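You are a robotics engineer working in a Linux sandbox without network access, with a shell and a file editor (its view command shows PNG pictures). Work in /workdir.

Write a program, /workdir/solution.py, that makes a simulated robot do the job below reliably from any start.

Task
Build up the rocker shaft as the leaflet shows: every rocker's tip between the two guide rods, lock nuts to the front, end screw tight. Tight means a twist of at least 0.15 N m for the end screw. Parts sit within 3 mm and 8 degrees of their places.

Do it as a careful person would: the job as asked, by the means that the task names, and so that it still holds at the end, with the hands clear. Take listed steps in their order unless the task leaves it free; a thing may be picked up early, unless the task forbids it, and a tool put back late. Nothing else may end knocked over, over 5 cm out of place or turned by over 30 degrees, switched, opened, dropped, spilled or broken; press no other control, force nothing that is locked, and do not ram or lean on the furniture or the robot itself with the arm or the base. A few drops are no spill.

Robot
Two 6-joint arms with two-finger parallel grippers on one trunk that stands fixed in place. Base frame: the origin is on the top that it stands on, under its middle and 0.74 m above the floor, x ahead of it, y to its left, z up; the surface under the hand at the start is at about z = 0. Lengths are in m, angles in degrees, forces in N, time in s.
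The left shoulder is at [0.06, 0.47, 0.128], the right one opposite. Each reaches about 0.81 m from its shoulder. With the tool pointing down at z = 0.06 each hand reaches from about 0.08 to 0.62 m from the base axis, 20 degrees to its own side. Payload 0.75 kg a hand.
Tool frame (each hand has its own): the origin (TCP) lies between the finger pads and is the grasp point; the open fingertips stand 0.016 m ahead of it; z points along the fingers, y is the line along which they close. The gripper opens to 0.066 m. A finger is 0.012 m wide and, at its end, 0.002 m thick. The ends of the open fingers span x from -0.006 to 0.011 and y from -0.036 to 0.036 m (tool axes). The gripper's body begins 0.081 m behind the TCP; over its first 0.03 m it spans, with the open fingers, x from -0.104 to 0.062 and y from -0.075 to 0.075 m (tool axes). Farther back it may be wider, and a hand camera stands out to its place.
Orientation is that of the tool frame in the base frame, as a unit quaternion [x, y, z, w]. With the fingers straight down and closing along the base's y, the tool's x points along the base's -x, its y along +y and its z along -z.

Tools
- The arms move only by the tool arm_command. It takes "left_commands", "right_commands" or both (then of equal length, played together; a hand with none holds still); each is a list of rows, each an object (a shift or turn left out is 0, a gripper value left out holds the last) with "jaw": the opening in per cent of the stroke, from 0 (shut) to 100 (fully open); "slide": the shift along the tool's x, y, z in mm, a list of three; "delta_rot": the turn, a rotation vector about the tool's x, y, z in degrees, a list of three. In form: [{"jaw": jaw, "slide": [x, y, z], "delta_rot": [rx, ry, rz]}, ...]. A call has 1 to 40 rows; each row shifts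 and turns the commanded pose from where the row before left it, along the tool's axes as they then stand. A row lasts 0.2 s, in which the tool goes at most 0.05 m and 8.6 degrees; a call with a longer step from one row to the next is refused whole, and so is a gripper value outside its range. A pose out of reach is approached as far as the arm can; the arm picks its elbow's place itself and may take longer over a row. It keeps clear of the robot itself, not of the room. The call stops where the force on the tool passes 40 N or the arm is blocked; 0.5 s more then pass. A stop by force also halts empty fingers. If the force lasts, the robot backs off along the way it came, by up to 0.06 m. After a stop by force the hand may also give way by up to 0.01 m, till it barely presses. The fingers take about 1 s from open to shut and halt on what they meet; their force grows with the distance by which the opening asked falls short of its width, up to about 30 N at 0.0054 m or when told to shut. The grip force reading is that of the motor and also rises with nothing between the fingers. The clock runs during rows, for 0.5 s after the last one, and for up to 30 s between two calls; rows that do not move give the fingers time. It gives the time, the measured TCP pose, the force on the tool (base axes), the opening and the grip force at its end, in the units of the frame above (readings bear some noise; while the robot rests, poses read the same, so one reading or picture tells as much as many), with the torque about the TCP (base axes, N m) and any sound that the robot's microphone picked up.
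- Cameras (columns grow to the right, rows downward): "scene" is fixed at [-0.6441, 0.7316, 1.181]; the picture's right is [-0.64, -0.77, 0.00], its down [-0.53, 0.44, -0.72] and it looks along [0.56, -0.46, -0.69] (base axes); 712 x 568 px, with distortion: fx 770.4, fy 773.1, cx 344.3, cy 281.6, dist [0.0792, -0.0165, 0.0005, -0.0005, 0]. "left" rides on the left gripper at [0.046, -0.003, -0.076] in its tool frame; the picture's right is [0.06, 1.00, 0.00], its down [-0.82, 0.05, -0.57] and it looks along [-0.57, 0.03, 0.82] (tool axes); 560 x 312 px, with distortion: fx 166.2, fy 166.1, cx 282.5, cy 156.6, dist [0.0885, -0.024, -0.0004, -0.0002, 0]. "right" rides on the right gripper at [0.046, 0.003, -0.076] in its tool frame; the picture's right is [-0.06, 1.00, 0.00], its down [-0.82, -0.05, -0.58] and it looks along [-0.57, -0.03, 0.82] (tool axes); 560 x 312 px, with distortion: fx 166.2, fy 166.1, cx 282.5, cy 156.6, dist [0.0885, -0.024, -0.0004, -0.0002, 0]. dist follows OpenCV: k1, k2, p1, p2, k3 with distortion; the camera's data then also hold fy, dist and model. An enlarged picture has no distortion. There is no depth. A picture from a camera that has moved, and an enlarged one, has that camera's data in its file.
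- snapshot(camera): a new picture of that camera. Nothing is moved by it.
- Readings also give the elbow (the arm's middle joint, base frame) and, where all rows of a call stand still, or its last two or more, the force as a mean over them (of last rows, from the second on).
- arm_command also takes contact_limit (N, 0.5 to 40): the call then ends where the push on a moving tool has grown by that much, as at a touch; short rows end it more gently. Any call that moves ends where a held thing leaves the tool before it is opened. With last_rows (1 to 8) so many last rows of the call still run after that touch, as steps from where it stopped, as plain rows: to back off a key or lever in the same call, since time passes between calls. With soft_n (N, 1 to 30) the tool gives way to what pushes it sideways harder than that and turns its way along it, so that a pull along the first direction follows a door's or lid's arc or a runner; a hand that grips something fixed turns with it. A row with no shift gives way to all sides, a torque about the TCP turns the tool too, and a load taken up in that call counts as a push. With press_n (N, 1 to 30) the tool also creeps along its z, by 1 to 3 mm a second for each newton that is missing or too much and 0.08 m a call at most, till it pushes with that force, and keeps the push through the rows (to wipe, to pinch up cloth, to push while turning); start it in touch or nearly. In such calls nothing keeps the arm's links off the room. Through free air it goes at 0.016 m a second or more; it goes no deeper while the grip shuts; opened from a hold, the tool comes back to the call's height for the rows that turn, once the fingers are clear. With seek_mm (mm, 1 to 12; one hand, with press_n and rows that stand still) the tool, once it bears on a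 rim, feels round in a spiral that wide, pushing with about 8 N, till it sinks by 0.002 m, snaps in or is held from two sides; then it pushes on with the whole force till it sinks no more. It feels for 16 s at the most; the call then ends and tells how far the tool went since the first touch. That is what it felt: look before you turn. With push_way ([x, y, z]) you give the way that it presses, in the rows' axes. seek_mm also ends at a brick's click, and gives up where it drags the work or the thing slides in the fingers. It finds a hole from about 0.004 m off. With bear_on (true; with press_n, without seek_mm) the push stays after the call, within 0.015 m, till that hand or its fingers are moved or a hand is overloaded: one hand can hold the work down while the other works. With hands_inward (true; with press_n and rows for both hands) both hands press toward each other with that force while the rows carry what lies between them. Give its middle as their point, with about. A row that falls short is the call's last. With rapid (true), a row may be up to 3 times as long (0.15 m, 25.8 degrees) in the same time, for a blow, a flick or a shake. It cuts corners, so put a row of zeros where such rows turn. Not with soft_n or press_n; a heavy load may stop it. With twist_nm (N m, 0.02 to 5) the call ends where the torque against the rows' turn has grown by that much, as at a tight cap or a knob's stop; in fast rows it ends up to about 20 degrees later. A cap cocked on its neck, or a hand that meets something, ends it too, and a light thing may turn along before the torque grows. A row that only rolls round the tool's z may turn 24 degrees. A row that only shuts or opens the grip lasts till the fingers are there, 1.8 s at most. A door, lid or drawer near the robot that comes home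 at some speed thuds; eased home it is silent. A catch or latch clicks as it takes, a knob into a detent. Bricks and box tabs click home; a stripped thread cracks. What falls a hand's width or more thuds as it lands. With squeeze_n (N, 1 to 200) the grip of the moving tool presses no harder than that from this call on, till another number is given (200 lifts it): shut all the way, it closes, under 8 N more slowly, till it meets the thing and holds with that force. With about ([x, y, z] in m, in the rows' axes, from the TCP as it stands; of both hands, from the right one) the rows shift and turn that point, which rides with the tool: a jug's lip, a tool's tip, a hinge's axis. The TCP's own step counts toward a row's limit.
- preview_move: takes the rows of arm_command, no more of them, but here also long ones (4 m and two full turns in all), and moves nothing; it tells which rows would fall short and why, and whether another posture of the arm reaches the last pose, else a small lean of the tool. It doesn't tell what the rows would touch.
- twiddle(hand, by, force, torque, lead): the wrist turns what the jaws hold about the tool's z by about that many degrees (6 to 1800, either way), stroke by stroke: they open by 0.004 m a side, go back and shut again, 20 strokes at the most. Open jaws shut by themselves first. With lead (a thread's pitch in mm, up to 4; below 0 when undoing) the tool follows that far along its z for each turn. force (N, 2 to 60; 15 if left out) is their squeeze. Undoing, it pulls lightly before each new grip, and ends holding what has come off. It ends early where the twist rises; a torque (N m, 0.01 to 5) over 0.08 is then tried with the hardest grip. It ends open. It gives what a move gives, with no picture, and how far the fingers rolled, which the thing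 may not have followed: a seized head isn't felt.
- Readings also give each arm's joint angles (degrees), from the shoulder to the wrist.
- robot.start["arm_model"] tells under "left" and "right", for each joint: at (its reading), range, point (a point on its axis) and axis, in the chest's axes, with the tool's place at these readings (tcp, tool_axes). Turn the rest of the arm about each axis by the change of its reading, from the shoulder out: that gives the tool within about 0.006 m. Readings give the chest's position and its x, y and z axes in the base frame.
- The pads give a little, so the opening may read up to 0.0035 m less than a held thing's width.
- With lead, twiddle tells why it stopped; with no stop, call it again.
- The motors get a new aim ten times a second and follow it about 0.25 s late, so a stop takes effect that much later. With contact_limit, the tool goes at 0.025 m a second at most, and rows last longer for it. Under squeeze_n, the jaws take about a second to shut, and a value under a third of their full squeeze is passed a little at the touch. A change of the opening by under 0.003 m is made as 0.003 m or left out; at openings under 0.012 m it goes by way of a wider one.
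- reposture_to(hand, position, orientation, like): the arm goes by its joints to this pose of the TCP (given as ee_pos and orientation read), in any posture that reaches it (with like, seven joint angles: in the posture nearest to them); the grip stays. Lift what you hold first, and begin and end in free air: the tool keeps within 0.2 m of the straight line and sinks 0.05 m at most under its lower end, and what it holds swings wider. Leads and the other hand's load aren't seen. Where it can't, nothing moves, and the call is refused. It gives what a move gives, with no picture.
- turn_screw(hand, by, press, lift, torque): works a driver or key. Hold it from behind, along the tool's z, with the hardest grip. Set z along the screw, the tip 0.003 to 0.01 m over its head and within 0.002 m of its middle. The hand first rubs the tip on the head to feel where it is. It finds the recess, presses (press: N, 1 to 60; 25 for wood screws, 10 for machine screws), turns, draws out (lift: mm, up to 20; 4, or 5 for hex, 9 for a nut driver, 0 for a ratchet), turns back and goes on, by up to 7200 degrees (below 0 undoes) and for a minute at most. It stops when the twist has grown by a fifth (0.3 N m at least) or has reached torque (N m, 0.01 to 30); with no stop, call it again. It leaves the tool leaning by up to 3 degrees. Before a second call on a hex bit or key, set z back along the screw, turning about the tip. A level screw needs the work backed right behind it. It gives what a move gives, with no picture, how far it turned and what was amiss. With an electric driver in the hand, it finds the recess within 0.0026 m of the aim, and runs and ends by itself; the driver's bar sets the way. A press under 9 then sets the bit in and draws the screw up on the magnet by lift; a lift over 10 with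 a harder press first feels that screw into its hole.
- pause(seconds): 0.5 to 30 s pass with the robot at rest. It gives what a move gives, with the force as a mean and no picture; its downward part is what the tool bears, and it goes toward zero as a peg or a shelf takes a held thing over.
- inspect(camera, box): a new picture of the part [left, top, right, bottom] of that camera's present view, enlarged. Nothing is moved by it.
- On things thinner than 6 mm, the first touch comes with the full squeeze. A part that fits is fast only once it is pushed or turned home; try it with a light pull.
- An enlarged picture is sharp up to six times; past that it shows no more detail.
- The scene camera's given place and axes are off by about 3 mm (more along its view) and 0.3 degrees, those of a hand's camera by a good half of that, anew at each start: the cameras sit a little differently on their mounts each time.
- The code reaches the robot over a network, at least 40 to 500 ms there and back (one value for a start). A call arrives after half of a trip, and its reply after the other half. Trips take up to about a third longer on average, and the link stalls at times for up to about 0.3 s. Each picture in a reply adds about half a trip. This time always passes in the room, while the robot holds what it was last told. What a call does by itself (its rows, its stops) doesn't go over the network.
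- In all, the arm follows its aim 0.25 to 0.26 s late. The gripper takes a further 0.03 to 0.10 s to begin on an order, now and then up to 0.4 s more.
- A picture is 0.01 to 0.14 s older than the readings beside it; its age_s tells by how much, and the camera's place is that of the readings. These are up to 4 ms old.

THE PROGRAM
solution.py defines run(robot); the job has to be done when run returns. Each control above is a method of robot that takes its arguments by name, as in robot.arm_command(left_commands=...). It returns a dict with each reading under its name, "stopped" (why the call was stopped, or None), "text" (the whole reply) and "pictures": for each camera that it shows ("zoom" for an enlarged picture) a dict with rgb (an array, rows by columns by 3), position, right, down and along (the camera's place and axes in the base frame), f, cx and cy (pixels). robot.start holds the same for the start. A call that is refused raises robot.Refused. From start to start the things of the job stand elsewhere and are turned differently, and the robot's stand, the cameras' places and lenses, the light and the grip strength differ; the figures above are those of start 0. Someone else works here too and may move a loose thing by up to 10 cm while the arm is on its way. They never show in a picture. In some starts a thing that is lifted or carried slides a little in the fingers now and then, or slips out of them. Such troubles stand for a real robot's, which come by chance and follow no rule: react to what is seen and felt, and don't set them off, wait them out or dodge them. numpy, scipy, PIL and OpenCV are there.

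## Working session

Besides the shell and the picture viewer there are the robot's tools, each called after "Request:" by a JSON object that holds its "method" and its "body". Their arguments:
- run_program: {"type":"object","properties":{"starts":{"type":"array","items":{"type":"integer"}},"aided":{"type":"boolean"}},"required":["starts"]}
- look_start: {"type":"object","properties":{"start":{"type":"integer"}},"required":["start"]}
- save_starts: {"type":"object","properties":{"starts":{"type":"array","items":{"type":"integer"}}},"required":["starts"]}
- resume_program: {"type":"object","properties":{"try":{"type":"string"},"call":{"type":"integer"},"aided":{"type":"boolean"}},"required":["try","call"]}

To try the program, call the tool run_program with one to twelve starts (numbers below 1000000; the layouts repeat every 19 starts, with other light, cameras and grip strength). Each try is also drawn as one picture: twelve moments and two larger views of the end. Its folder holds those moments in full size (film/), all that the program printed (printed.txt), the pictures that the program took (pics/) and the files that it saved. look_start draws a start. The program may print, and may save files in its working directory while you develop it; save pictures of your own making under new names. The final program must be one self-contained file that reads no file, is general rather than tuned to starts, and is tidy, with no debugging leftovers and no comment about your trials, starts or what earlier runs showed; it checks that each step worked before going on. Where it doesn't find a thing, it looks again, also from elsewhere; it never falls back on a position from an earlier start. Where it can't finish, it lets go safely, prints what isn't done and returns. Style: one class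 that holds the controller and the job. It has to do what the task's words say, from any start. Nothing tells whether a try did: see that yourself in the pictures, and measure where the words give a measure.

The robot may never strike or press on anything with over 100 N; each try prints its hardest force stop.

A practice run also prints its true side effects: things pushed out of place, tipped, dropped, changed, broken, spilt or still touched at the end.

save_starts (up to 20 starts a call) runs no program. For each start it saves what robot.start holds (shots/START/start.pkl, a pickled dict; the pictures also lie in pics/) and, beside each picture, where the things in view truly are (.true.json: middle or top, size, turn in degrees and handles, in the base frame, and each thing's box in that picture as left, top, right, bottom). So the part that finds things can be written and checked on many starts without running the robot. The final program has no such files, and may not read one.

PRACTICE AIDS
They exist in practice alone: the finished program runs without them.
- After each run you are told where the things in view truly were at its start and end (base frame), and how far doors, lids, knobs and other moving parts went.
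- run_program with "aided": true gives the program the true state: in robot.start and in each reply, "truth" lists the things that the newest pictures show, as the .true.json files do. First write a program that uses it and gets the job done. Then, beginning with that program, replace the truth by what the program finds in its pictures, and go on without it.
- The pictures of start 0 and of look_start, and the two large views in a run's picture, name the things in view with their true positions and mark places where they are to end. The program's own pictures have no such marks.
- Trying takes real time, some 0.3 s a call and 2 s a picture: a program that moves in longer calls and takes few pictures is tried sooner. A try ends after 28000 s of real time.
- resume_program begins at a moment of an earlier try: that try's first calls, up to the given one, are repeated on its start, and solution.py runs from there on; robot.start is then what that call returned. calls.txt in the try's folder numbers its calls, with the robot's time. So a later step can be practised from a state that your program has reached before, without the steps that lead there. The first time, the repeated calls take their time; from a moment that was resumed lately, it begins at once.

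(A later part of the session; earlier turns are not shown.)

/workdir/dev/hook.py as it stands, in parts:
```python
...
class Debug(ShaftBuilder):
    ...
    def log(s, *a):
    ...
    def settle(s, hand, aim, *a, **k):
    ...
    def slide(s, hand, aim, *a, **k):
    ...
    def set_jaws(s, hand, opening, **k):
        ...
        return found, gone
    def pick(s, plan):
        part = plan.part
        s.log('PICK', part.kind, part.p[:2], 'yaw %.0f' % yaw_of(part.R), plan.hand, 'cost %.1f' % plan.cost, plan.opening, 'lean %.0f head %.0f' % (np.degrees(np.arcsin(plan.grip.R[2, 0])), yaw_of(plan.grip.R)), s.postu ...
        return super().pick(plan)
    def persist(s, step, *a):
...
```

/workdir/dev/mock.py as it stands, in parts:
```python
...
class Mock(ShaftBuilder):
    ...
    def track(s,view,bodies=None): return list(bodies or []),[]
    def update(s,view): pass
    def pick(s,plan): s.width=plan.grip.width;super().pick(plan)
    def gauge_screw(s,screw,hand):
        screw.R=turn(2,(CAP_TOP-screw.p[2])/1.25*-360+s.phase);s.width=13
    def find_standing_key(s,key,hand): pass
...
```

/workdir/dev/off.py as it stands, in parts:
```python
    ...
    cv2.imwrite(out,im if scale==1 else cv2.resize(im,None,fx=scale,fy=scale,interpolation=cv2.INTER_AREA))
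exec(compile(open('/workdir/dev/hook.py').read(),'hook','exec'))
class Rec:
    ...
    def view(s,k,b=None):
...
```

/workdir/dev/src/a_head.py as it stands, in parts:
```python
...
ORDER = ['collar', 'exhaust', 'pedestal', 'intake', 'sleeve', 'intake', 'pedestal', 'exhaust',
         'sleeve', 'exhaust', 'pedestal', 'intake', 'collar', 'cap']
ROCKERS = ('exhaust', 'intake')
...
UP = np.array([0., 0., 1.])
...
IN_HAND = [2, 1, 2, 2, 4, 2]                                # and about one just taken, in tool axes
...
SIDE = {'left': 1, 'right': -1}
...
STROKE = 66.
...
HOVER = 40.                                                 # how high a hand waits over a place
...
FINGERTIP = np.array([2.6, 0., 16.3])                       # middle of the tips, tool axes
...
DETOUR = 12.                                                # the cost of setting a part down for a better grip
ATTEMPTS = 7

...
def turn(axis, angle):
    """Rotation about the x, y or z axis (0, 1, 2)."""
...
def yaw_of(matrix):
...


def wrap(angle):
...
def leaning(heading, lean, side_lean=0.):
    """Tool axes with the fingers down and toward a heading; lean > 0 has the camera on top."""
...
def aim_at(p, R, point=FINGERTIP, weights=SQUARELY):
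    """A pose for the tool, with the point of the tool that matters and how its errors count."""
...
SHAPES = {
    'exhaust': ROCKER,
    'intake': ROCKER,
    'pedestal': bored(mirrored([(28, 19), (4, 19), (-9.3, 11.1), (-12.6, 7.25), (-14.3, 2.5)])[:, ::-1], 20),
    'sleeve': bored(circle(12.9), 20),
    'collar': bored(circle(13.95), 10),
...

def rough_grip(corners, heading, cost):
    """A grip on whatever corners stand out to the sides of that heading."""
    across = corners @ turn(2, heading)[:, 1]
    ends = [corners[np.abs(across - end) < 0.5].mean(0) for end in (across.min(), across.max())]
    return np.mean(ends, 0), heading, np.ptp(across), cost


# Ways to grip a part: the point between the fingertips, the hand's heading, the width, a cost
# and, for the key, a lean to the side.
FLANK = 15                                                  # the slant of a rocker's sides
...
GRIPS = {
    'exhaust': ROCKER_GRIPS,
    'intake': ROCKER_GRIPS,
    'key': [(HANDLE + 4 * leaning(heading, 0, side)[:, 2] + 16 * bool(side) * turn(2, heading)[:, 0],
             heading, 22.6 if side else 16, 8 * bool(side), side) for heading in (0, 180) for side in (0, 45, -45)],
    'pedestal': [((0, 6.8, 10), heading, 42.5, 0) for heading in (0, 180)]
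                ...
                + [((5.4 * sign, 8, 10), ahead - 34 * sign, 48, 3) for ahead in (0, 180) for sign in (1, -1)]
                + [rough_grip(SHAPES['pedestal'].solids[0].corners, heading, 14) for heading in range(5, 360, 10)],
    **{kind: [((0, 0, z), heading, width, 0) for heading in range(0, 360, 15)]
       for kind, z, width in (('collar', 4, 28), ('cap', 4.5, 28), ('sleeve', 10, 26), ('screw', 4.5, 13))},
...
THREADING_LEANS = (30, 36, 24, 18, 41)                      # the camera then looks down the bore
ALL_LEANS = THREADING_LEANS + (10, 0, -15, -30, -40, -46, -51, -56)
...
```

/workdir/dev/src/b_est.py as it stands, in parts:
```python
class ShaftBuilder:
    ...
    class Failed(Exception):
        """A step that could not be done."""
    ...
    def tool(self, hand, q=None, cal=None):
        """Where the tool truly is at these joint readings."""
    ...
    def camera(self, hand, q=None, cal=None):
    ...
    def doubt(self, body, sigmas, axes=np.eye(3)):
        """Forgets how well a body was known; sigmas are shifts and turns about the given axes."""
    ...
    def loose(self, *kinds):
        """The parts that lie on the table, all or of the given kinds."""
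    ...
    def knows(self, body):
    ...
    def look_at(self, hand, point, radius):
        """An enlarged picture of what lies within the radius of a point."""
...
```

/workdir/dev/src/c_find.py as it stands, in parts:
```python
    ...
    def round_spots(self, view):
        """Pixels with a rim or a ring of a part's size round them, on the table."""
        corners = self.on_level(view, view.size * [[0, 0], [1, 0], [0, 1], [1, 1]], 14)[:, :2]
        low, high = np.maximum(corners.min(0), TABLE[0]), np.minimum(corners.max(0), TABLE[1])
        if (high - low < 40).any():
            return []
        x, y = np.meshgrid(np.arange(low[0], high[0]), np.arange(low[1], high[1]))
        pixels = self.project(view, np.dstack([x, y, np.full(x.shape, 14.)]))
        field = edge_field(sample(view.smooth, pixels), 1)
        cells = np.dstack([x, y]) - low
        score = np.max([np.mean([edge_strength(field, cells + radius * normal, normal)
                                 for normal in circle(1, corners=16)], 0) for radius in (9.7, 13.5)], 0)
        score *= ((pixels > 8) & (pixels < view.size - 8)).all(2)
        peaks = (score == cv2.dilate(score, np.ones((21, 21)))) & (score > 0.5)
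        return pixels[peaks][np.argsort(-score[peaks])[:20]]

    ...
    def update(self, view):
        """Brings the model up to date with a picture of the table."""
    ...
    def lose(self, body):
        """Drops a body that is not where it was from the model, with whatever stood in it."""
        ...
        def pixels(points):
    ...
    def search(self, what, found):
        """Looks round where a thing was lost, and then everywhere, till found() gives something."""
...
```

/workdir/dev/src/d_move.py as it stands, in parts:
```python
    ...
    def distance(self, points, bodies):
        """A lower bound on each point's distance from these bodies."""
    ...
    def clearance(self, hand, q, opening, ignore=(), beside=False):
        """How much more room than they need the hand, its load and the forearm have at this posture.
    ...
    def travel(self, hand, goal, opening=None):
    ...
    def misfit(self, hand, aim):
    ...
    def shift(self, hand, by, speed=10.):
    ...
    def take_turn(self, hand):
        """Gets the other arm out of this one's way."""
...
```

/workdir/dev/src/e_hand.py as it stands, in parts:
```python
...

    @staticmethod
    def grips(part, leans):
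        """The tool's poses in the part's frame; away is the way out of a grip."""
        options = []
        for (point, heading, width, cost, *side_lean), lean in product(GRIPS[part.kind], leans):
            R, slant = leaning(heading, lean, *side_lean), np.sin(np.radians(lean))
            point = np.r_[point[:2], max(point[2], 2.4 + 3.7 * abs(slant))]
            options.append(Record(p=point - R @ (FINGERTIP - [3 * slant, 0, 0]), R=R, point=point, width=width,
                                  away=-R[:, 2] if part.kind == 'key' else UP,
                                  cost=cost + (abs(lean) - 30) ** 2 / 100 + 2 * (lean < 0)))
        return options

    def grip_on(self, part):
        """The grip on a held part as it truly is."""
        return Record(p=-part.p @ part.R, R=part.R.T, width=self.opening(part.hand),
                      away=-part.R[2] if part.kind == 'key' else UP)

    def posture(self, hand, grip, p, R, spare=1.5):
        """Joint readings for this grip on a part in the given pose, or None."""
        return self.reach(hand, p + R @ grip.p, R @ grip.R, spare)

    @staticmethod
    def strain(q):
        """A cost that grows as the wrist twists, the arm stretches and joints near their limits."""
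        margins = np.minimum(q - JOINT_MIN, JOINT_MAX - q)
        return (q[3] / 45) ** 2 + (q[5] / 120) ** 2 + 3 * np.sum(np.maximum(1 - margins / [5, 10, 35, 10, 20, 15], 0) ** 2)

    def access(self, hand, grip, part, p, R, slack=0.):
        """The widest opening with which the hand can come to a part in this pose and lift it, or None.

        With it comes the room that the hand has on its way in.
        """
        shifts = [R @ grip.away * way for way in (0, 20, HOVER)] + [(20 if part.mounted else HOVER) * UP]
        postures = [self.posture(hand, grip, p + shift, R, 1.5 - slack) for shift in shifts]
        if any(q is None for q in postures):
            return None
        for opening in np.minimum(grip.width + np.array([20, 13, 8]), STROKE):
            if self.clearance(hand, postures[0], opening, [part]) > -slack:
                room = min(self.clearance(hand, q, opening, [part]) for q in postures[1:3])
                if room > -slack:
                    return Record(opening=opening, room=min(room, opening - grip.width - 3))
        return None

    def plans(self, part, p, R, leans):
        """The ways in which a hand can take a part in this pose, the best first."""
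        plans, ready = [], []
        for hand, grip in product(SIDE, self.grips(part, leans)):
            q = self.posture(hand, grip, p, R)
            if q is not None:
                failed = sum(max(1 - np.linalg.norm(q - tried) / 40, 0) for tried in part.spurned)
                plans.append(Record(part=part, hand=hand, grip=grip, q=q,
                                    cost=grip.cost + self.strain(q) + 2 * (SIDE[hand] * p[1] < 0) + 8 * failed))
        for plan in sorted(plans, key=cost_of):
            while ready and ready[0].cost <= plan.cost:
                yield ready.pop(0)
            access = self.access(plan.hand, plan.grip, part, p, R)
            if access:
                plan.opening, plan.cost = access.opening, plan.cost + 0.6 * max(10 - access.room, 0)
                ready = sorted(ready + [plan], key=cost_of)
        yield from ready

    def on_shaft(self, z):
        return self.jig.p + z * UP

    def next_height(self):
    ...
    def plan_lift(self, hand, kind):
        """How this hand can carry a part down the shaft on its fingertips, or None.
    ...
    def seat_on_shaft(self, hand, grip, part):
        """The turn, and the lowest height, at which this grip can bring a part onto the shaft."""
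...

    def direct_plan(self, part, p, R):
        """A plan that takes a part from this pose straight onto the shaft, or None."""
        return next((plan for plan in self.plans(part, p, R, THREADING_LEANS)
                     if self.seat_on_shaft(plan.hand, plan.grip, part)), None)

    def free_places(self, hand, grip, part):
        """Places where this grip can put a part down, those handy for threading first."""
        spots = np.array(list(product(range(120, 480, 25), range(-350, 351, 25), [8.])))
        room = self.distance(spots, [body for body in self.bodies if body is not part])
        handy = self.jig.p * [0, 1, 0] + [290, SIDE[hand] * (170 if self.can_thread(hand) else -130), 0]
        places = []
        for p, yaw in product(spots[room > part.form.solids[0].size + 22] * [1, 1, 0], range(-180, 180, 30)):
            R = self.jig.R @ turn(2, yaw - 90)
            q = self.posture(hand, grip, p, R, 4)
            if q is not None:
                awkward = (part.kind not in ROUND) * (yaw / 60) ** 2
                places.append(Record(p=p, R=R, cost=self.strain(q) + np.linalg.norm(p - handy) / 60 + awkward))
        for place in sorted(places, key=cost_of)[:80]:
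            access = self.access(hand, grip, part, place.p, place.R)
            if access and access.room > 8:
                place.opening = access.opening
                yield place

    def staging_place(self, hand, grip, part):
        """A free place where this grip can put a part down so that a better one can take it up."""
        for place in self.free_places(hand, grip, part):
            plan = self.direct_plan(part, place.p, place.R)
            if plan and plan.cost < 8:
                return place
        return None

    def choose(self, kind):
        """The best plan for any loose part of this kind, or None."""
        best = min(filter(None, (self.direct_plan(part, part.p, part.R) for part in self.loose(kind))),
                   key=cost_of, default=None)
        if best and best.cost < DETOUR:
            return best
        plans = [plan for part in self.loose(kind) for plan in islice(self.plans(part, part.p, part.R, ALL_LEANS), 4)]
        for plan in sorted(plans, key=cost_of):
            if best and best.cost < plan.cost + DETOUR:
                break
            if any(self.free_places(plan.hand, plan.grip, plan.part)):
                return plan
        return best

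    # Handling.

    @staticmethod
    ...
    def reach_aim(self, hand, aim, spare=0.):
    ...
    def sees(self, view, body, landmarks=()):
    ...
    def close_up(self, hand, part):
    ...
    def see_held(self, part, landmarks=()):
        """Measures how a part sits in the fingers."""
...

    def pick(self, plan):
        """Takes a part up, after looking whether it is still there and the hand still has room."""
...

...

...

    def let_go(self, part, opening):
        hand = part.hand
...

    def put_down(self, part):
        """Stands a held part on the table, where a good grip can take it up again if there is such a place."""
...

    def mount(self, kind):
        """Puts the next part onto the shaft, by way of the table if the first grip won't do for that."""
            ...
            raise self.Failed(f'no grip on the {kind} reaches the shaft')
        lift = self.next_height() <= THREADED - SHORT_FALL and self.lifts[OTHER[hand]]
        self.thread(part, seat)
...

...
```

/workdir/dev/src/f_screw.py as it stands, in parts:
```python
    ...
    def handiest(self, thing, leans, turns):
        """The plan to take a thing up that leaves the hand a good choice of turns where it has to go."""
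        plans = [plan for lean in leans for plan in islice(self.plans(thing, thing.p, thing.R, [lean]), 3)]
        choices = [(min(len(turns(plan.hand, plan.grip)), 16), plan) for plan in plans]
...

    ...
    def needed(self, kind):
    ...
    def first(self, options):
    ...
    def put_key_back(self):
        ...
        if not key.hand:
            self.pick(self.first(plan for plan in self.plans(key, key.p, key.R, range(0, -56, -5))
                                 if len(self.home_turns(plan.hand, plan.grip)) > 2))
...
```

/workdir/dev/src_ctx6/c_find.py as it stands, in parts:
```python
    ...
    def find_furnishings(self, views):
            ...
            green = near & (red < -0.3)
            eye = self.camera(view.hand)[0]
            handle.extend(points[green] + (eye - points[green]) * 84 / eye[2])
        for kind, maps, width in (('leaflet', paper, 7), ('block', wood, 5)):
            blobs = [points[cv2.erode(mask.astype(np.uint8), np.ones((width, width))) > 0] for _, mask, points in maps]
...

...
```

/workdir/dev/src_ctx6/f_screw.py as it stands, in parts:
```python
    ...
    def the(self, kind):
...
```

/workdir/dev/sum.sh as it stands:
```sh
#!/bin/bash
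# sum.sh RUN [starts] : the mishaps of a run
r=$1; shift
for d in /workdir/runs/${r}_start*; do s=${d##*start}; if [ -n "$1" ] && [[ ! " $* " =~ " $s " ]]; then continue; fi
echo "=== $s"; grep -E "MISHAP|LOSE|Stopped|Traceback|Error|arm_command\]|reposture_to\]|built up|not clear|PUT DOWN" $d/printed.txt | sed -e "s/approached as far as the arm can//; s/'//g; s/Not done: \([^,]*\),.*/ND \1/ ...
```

```bash
cd /workdir/dev; python3 - <<'E'
def sub(f,a,b,n=1):
    s=open('src/'+f).read(); assert s.count(a)>=1,(f,a); assert n!=1 or s.count(a)==1,(f,a,s.count(a)); open('src/'+f,'w').write(s.replace(a,b))
def cut(f,a,b,new):
    s=open('src/'+f).read(); i=s.index(a); j=s.index(b,i) if b else len(s); open('src/'+f,'w').write(s[:i]+new+s[j:])
cut('e_hand.py','    @staticmethod\n    def grips(','    def posture(','''    @staticmethod
    def grips(part, leans):
        """The tool's poses in the part's frame; away is the way out of a grip."""
        options = []
        for (point, heading, width, cost, *side_lean), lean in product(GRIPS[part.kind], leans):
            R, slant = leaning(heading, lean, *side_lean), np.sin(np.radians(lean))
            point = np.r_[point[:2], max(point[2], 2.4 + 3.7 * abs(slant))]
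            options.append(Record(p=point - R @ (FINGERTIP - [3 * slant, 0, 0]), R=R, point=point, width=width,
                                  away=-R[:, 2] if part.kind == 'key' else UP,
                                  cost=cost + (abs(lean) - 30) ** 2 / 100 + 2 * (lean < 0)))
        return options

    @staticmethod
    def hooks(part, tip, depth, leans):
        """Grips of no width that put a tip, given in tool axes, so deep into a part's bore."""
        return [Record(p=(part.form.height - depth) * UP - leaning(heading, lean) @ tip, R=leaning(heading, lean),
                       width=0, away=UP, cost=(lean / 25) ** 2 + 2 * (lean < 0))
                for heading, lean in product(range(0, 360, 10), leans)]

    def grip_on(self, part):
        """The grip on a held part as it truly is."""
        return Record(p=-part.p @ part.R, R=part.R.T, width=self.opening(part.hand),
                      away=-part.R[2] if part.kind == 'key' else UP)

''')
cut('e_hand.py','    def access(','    def on_shaft(','''    def access(self, hand, grip, part, p, R, slack=0.):
        """The widest opening with which the hand can come to a part in this pose and lift it, or None.

        With it comes a cost that grows as the hand's room gets scarce.
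        """
        shifts = [R @ grip.away * way for way in (0, 20, HOVER)] + [(20 if part.mounted else HOVER) * UP]
        postures = [self.posture(hand, grip, p + shift, R, 1.2 - slack) for shift in shifts]
        if any(q is None for q in postures):
            return None
        for gap, cost in ((20, 0), (13, 1), (8, 5)) if grip.width else [(0, 0)]:
            opening = min(grip.width + gap, STROKE)
            if self.clearance(hand, postures[0], opening, [part]) > -slack:
                room = min(self.clearance(hand, q, opening, [part]) for q in postures[1:3])
                if room > -slack:
                    return Record(opening=opening, cost=cost + 0.6 * max(10 - room, 0))
        return None

    def plans(self, part, grips, place=None, hands=SIDE):
        """The ways in which a hand can take a part, where it is or at that place, the best first."""
        p, R = (place or part).p, (place or part).R
        plans, ready = [], []
        for hand, grip in product(hands, grips):
            q = self.posture(hand, grip, p, R, 1.2)
            if q is not None:
                failed = sum(max(1 - np.linalg.norm(q - tried) / 40, 0) for tried in part.spurned)
                plans.append(Record(part=part, hand=hand, grip=grip, q=q,
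                                    cost=grip.cost + self.strain(q) + 2 * (SIDE[hand] * p[1] < 0) + 8 * failed))
        for plan in sorted(plans, key=cost_of):
            while ready and ready[0].cost <= plan.cost:
                yield ready.pop(0)
            access = self.access(plan.hand, plan.grip, part, p, R)
            if access:
                plan.opening, plan.cost = access.opening, plan.cost + access.cost
                ready = sorted(ready + [plan], key=cost_of)
        yield from ready

''')
cut('e_hand.py','    def direct_plan(','    def free_places(','''    def direct_plan(self, part, place=None):
        """A plan that takes a part straight onto the shaft, from where it is or from that place, or None."""
        return next((plan for plan in self.plans(part, self.grips(part, THREADING_LEANS), place)
                     if self.seat_on_shaft(plan.hand, plan.grip, part)), None)

''')
sub('e_hand.py','if access and access.room > 8:','if access and access.cost < 2:')
sub('e_hand.py','self.direct_plan(part, place.p, place.R)','self.direct_plan(part, place)')
cut('e_hand.py','    def choose(','    # Handling.','''    def choose(self, parts):
        """The best plan to take any of these parts, or None."""
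        best = min(filter(None, map(self.direct_plan, parts)), key=cost_of, default=None)
        if best and best.cost < DETOUR:
            return best
        plans = [plan for part in parts for plan in islice(self.plans(part, self.grips(part, ALL_LEANS)), 4)]
        for plan in sorted(plans, key=cost_of):
            if best and best.cost < plan.cost + DETOUR:
                break
            if any(self.free_places(plan.hand, plan.grip, plan.part)):
                return plan
        return best

    def raking_plan(self, part, hooks, hands=SIDE):
        """A plan to draw a part toward the middle of a hand's reach by one of these hooks, or None."""
        others = [body for body in self.bodies if body is not part and body.hand is None]
        ways = [length * turn(2, angle)[:, 0] for length in (40, 70, 100, 130) for angle in range(0, 360, 15)]
        for plan in islice(self.plans(part, hooks, hands=hands), 6):
            toward = np.array([260, SIDE[plan.hand] * 170, 0]) - part.p
            for plan.way in sorted(ways, key=lambda way: np.linalg.norm(toward - way)):
                spots = part.p + np.linspace(0, plan.way, 6)[1:]
                room = self.distance(np.r_[[part.p], spots] + 8 * UP, others)
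                if (np.linalg.norm(toward - plan.way) < np.linalg.norm(toward) - 20
                        and room.min() >= min(part.form.solids[0].size + 8, room[0] - 1)
                        and all(self.access(plan.hand, plan.grip, part, p, part.R) for p in spots)):
                    return plan
        return None

''')
cut('e_hand.py','    def pick(','    def let_go(','''    def approach(self, plan):
        """Brings a hand to its grip, after looking whether the part is still there and the hand still has room."""
        hand, grip, part = plan.hand, plan.grip, plan.part
        support = [] if part.kind in ORDER else self.stack[-2:] if part.mounted else [self.the('block')]

        def aim(way):
            return aim_at(part.p + part.R @ (grip.p + way * grip.away), part.R @ grip.R)

        def look():
            if not (self.knows(part) and self.sees(self.close_up(hand, part), part, support)):
                if not part.mounted:
                    self.lose(support[0] if support else part)
                raise self.Failed(f'the {part.kind} is no longer where it was')

        part.spurned.append(plan.q)
        self.take_turn(hand)
        self.travel(hand, self.reach_aim(hand, aim(HOVER)), plan.opening)
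        if not part.mounted:
            self.update(self.look_at(hand, part.p, 75))
        look()
        access = self.access(hand, grip, part, part.p, part.R, 1.2)
        if not access or access.opening < plan.opening or self.misfit(hand, aim(HOVER)) > 20:
            part.spurned.pop()
            raise self.Failed(f'the {part.kind} needs another grip')
        self.slide(hand, aim(14))
        look()
        self.settle(hand, aim(14), 1.5)
        self.slide(hand, aim(0.5), 6)
        self.settle(hand, aim(0), 1.5, 5 if grip.width else 2, False)

    def pick(self, plan):
        hand, grip, part = plan.hand, plan.grip, plan.part
        self.approach(plan)
        self.set_jaws(hand, 0, squeeze_n=200)
        if not 0.6 * grip.width < self.opening(hand) < grip.width + 5:
            self.set_jaws(hand, plan.opening)
            self.shift(hand, part.R @ grip.away * HOVER)
            raise self.Failed(f'the fingers did not catch the {part.kind}')
        if part.kind in ROCKERS:                            # the jaws swing it round till its flanks lie against them
            skew = wrap(2 * yaw_of(grip.R)) / 2
            part.R = part.R @ turn(2, skew - np.clip(skew, -FLANK, FLANK))
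        p, R = self.tool(hand)
        rise, part.mounted = 20 if part.mounted else HOVER, False
        part.came_from, part.spurned = Record(p=part.p, R=part.R, opening=plan.opening), []
        part.hand, part.p, part.R = hand, (part.p - p) @ R, R.T @ part.R
        part.p[1] -= (part.p + part.R @ grip.point)[1]
        self.doubt(part, IN_HAND)
        self.shift(hand, rise * UP, 10 if part.kind in ORDER else 5)
        self.see_held(part)

    def rake(self, part):
        """Draws a part that no grip reaches well nearer by its bore, with the shut fingertips or else with the key."""
        def with_key(hand, grip):
            return self.raking_plan(part, self.hooks(part, -grip.p @ grip.R, 10, range(-60, -81, -5)), [hand])

        plan = self.raking_plan(part, self.hooks(part, FINGERTIP, 4, ALL_LEANS))
        if not plan:
            key = self.needed('key')
            grips = [grip for grip in self.grips(key, (-45,)) if abs(grip.R[2, 1]) < 0.1]
            fetch = next((plan for plan in self.plans(key, grips) if with_key(plan.hand, plan.grip)), None)
            if fetch:
                self.pick(fetch)
                plan = with_key(key.hand, self.grip_on(key))
        if not plan:
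            self.lose(part)
            raise self.Failed(f'the {part.kind} is out of reach')
        self.approach(plan)
        self.shift(plan.hand, plan.way, 4)
        self.shift(plan.hand, HOVER * UP)
        part.p = part.p + plan.way
        self.lose(part)

''')
cut('e_hand.py','    def mount(','        lift = self.next_height()','''    def fetch(self, kind):
        """Gets a part of this kind into a hand; gives it and its seat on the shaft."""
        for _ in range(8):
            part = next(filter(None, map(self.held, SIDE)), None)
            if part is None:
                parts = self.search(f'the next {kind}', lambda: self.loose(kind))
                plan = self.choose(parts)
                if plan and (plan.cost < AWKWARD or not self.can_rake(plan.part)):
                    self.pick(plan)
                else:
                    self.rake(plan.part if plan else max(parts, key=lambda part: part.p[0]))
            elif part.kind == 'key':
                self.put_key_back()
            else:
                seat = self.seat_on_shaft(part.hand, self.grip_on(part), part)
                if seat:
                    return part, seat
                self.put_down(part)
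        raise self.Failed(f'no grip on the {kind} reaches the shaft')

    def mount(self, kind):
        """Puts the next part onto the shaft."""
        self.lifts = {hand: self.plan_lift(hand, kind) for hand in SIDE}
        part, seat = self.fetch(kind)
        hand = part.hand
''')
sub('e_hand.py','''        plan = self.raking_plan(part, self.hooks(part, FINGERTIP, 4, ALL_LEANS))
        if not plan:
            key''','''        plan = self.can_rake(part)
        if not plan:
            key''')
sub('e_hand.py','''    # Handling.
''','''    def can_rake(self, part):
        return self.raking_plan(part, self.hooks(part, FINGERTIP, 4, ALL_LEANS))

    # Handling.
''')
sub('a_head.py','''ATTEMPTS = 7''','''AWKWARD = 19.                                               # at this cost a part is rather drawn nearer first
ATTEMPTS = 7''')
sub('a_head.py','''
                + [rough_grip(SHAPES['pedestal'].solids[0].corners, heading, 14) for heading in range(5, 360, 10)],''',',')
cut('a_head.py','\n\ndef rough_grip(','# Ways to grip a part','')
sub('f_screw.py','self.plans(thing, thing.p, thing.R, [lean])','self.plans(thing, self.grips(thing, [lean]))')
sub('f_screw.py','self.plans(key, key.p, key.R, range(0, -56, -5))','self.plans(key, self.grips(key, range(0, -56, -5)))')
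sub('c_find.py','''        return pixels[peaks]''','''        eye = self.camera(view.hand)[0]
        peaks &= np.hypot(x - eye[0], y - eye[1]) < 1.3 * eye[2]
        return pixels[peaks]''')
E
python3 - <<'E'
s=open('/workdir/dev/mock.py').read()
s=s.replace("    def update(s,view): pass\n","    def update(s,view): pass\n    def lose(s,x): pass\n    def rake(s,x): p=x.p.copy();super().rake(x);print('   raked',x.kind,p,x.p,'key'*bool(s.the('key').hand))\n")
open('/workdir/dev/mock.py','w').write(s)
s=open('/workdir/dev/hook.py').read()
s=s.replace("    def pick(s, plan):","    def approach(s, plan):").replace("s.log('PICK', part.kind","s.log('PICK' if plan.grip.width else 'RAKE %s' % plan.way, part.kind").replace("s.posture(plan.hand, plan.grip, part.p, part.R))\n        return super().pick(plan)","plan.q)\n        return super().approach(plan)")
open('/workdir/dev/hook.py','w').write(s)
E
sed -i 's/MISHAP|LOSE/MISHAP|RAKE|LOSE/' sum.sh
(python3 mock.py 4 18 0 > /tmp/a.txt 2>&1 &  python3 mock.py 13 11 1 > /tmp/b.txt 2>&1; wait); cat /tmp/a.txt /tmp/b.txt | cut -c1-220 | grep -v "^The rocker\|^Trying" | uniq
```

```text
== 4
   raked exhaust [ 19.58 253.06   0.  ] [149.58 253.06   0.  ] 
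   t 1150 calls 458 pics 175 get_bearings:50/1 mount:744/16 check_seat:6/0 set_screw:39/1 run_screw_down:130/0 set_key:42/1 tighten:82/1 put_key_back:53/1 clear_hands:5/0
== 18
   raked pedestal [-18.93 -84.94   0.  ] [ 106.64 -118.59    0.  ] 
   t 1215 calls 469 pics 182 get_bearings:47/1 mount:806/17 check_seat:6/0 set_screw:40/1 run_screw_down:130/0 set_key:57/1 tighten:67/0 put_key_back:57/1 clear_hands:5/0
== 0
   t 1152 calls 454 pics 178 get_bearings:47/1 mount:754/15 check_seat:6/0 set_screw:38/1 run_screw_down:130/0 set_key:44/1 tighten:71/0 put_key_back:53/1 clear_hands:9/0
   added collar
== 13
   raked pedestal [-80.75  79.91   0.  ] [ 44.82 113.56   0.  ] key
   t 1313 calls 513 pics 198 get_bearings:51/1 mount:873/17 check_seat:6/0 set_screw:39/1 run_screw_down:136/0 set_key:64/1 tighten:89/1 put_key_back:50/1 clear_hands:6/0
== 11
   raked exhaust [-18.07 192.77   0.  ] [ 94.51 257.77   0.  ] 
   t 1278 calls 497 pics 193 get_bearings:48/1 mount:857/18 check_seat:6/0 set_screw:43/1 run_screw_down:130/0 set_key:58/1 tighten:75/0 put_key_back:53/1 clear_hands:9/0
   added exhaust
== 1
   MISHAP ('mount', ('exhaust',), 9) the exhaust is out of reach ['mount', 'fetch', 'rake', 'rake']
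Stopped: the exhaust is out of reach. Not done: part 10 (exhaust), the check of part 10, part 11 (pedestal), the check of part 11, part 12 (intake), the check of part 12, part 13 (collar), the check of part 13, part 14 (
   t 849 calls 350 pics 182 get_bearings:47/1 mount:551/14 check_seat:4/0 clear_hands:26/0
```

```bash
cd /workdir; ls dev | head -100; cp -r dev/src dev/src_ctx8; cat dev/mk.sh; cat dev/e15.py; wc -l dev/src/*
```

```text
ba1.py
cal1.pkl
cal1.py
cal2.pkl
cal2.py
cal3.py
cal3left.pkl
cal3right.pkl
cal4.py
cals.pkl
e1.py
e10.py
e11.py
e12.py
e13.py
e14.py
e15.py
e16.py
e17.py
e18.py
e2.py
e3.py
e4.py
e5.py
e6.py
e7.py
e8.py
e9.py
ef.py
g1.py
g2.py
g3.py
g4.py
g5.py
g6.py
g7.py
geo.py
hook.py
jigs.json
lib.py
mk.sh
mock.py
mont.py
off.py
p1.py
plot.py
res.py
resume.txt
show.py
slips.py
src
src_ctx4
src_ctx6
src_ctx7
sum.sh
t1.py
t10.py
t11.py
t12.py
t13.py
t14.py
t15.py
t16.py
t17.py
t18.py
t19.py
t2.out
t2.py
t20.py
t21.py
t22.py
t23.py
t24.py
t25.py
t25a.out
t25b.out
t26.py
t27.py
t28.py
t29.py
t3.py
t30.py
t31.py
t32.py
t33.py
t34.py
t4.py
t5.py
t6.py
t7.py
t8.py
t9.py
tr.py
truth.json
#!/bin/bash
# mk.sh EXPERIMENT.py -> debug build ; mk.sh (no arg) -> final build
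cd /workdir
if [ -z "$1" ]; then cat dev/src/*.py > solution.py; else cat dev/src/*.py dev/hook.py "$@" > solution.py; fi
python3 -c "import ast;ast.parse(open('solution.py').read())" && echo built


def main(b):
    b.build()
   377 dev/src/a_head.py
   342 dev/src/b_est.py
   295 dev/src/c_find.py
   213 dev/src/d_move.py
   424 dev/src/e_hand.py
   265 dev/src/f_screw.py
    69 dev/src/g_job.py
  1985 total
```

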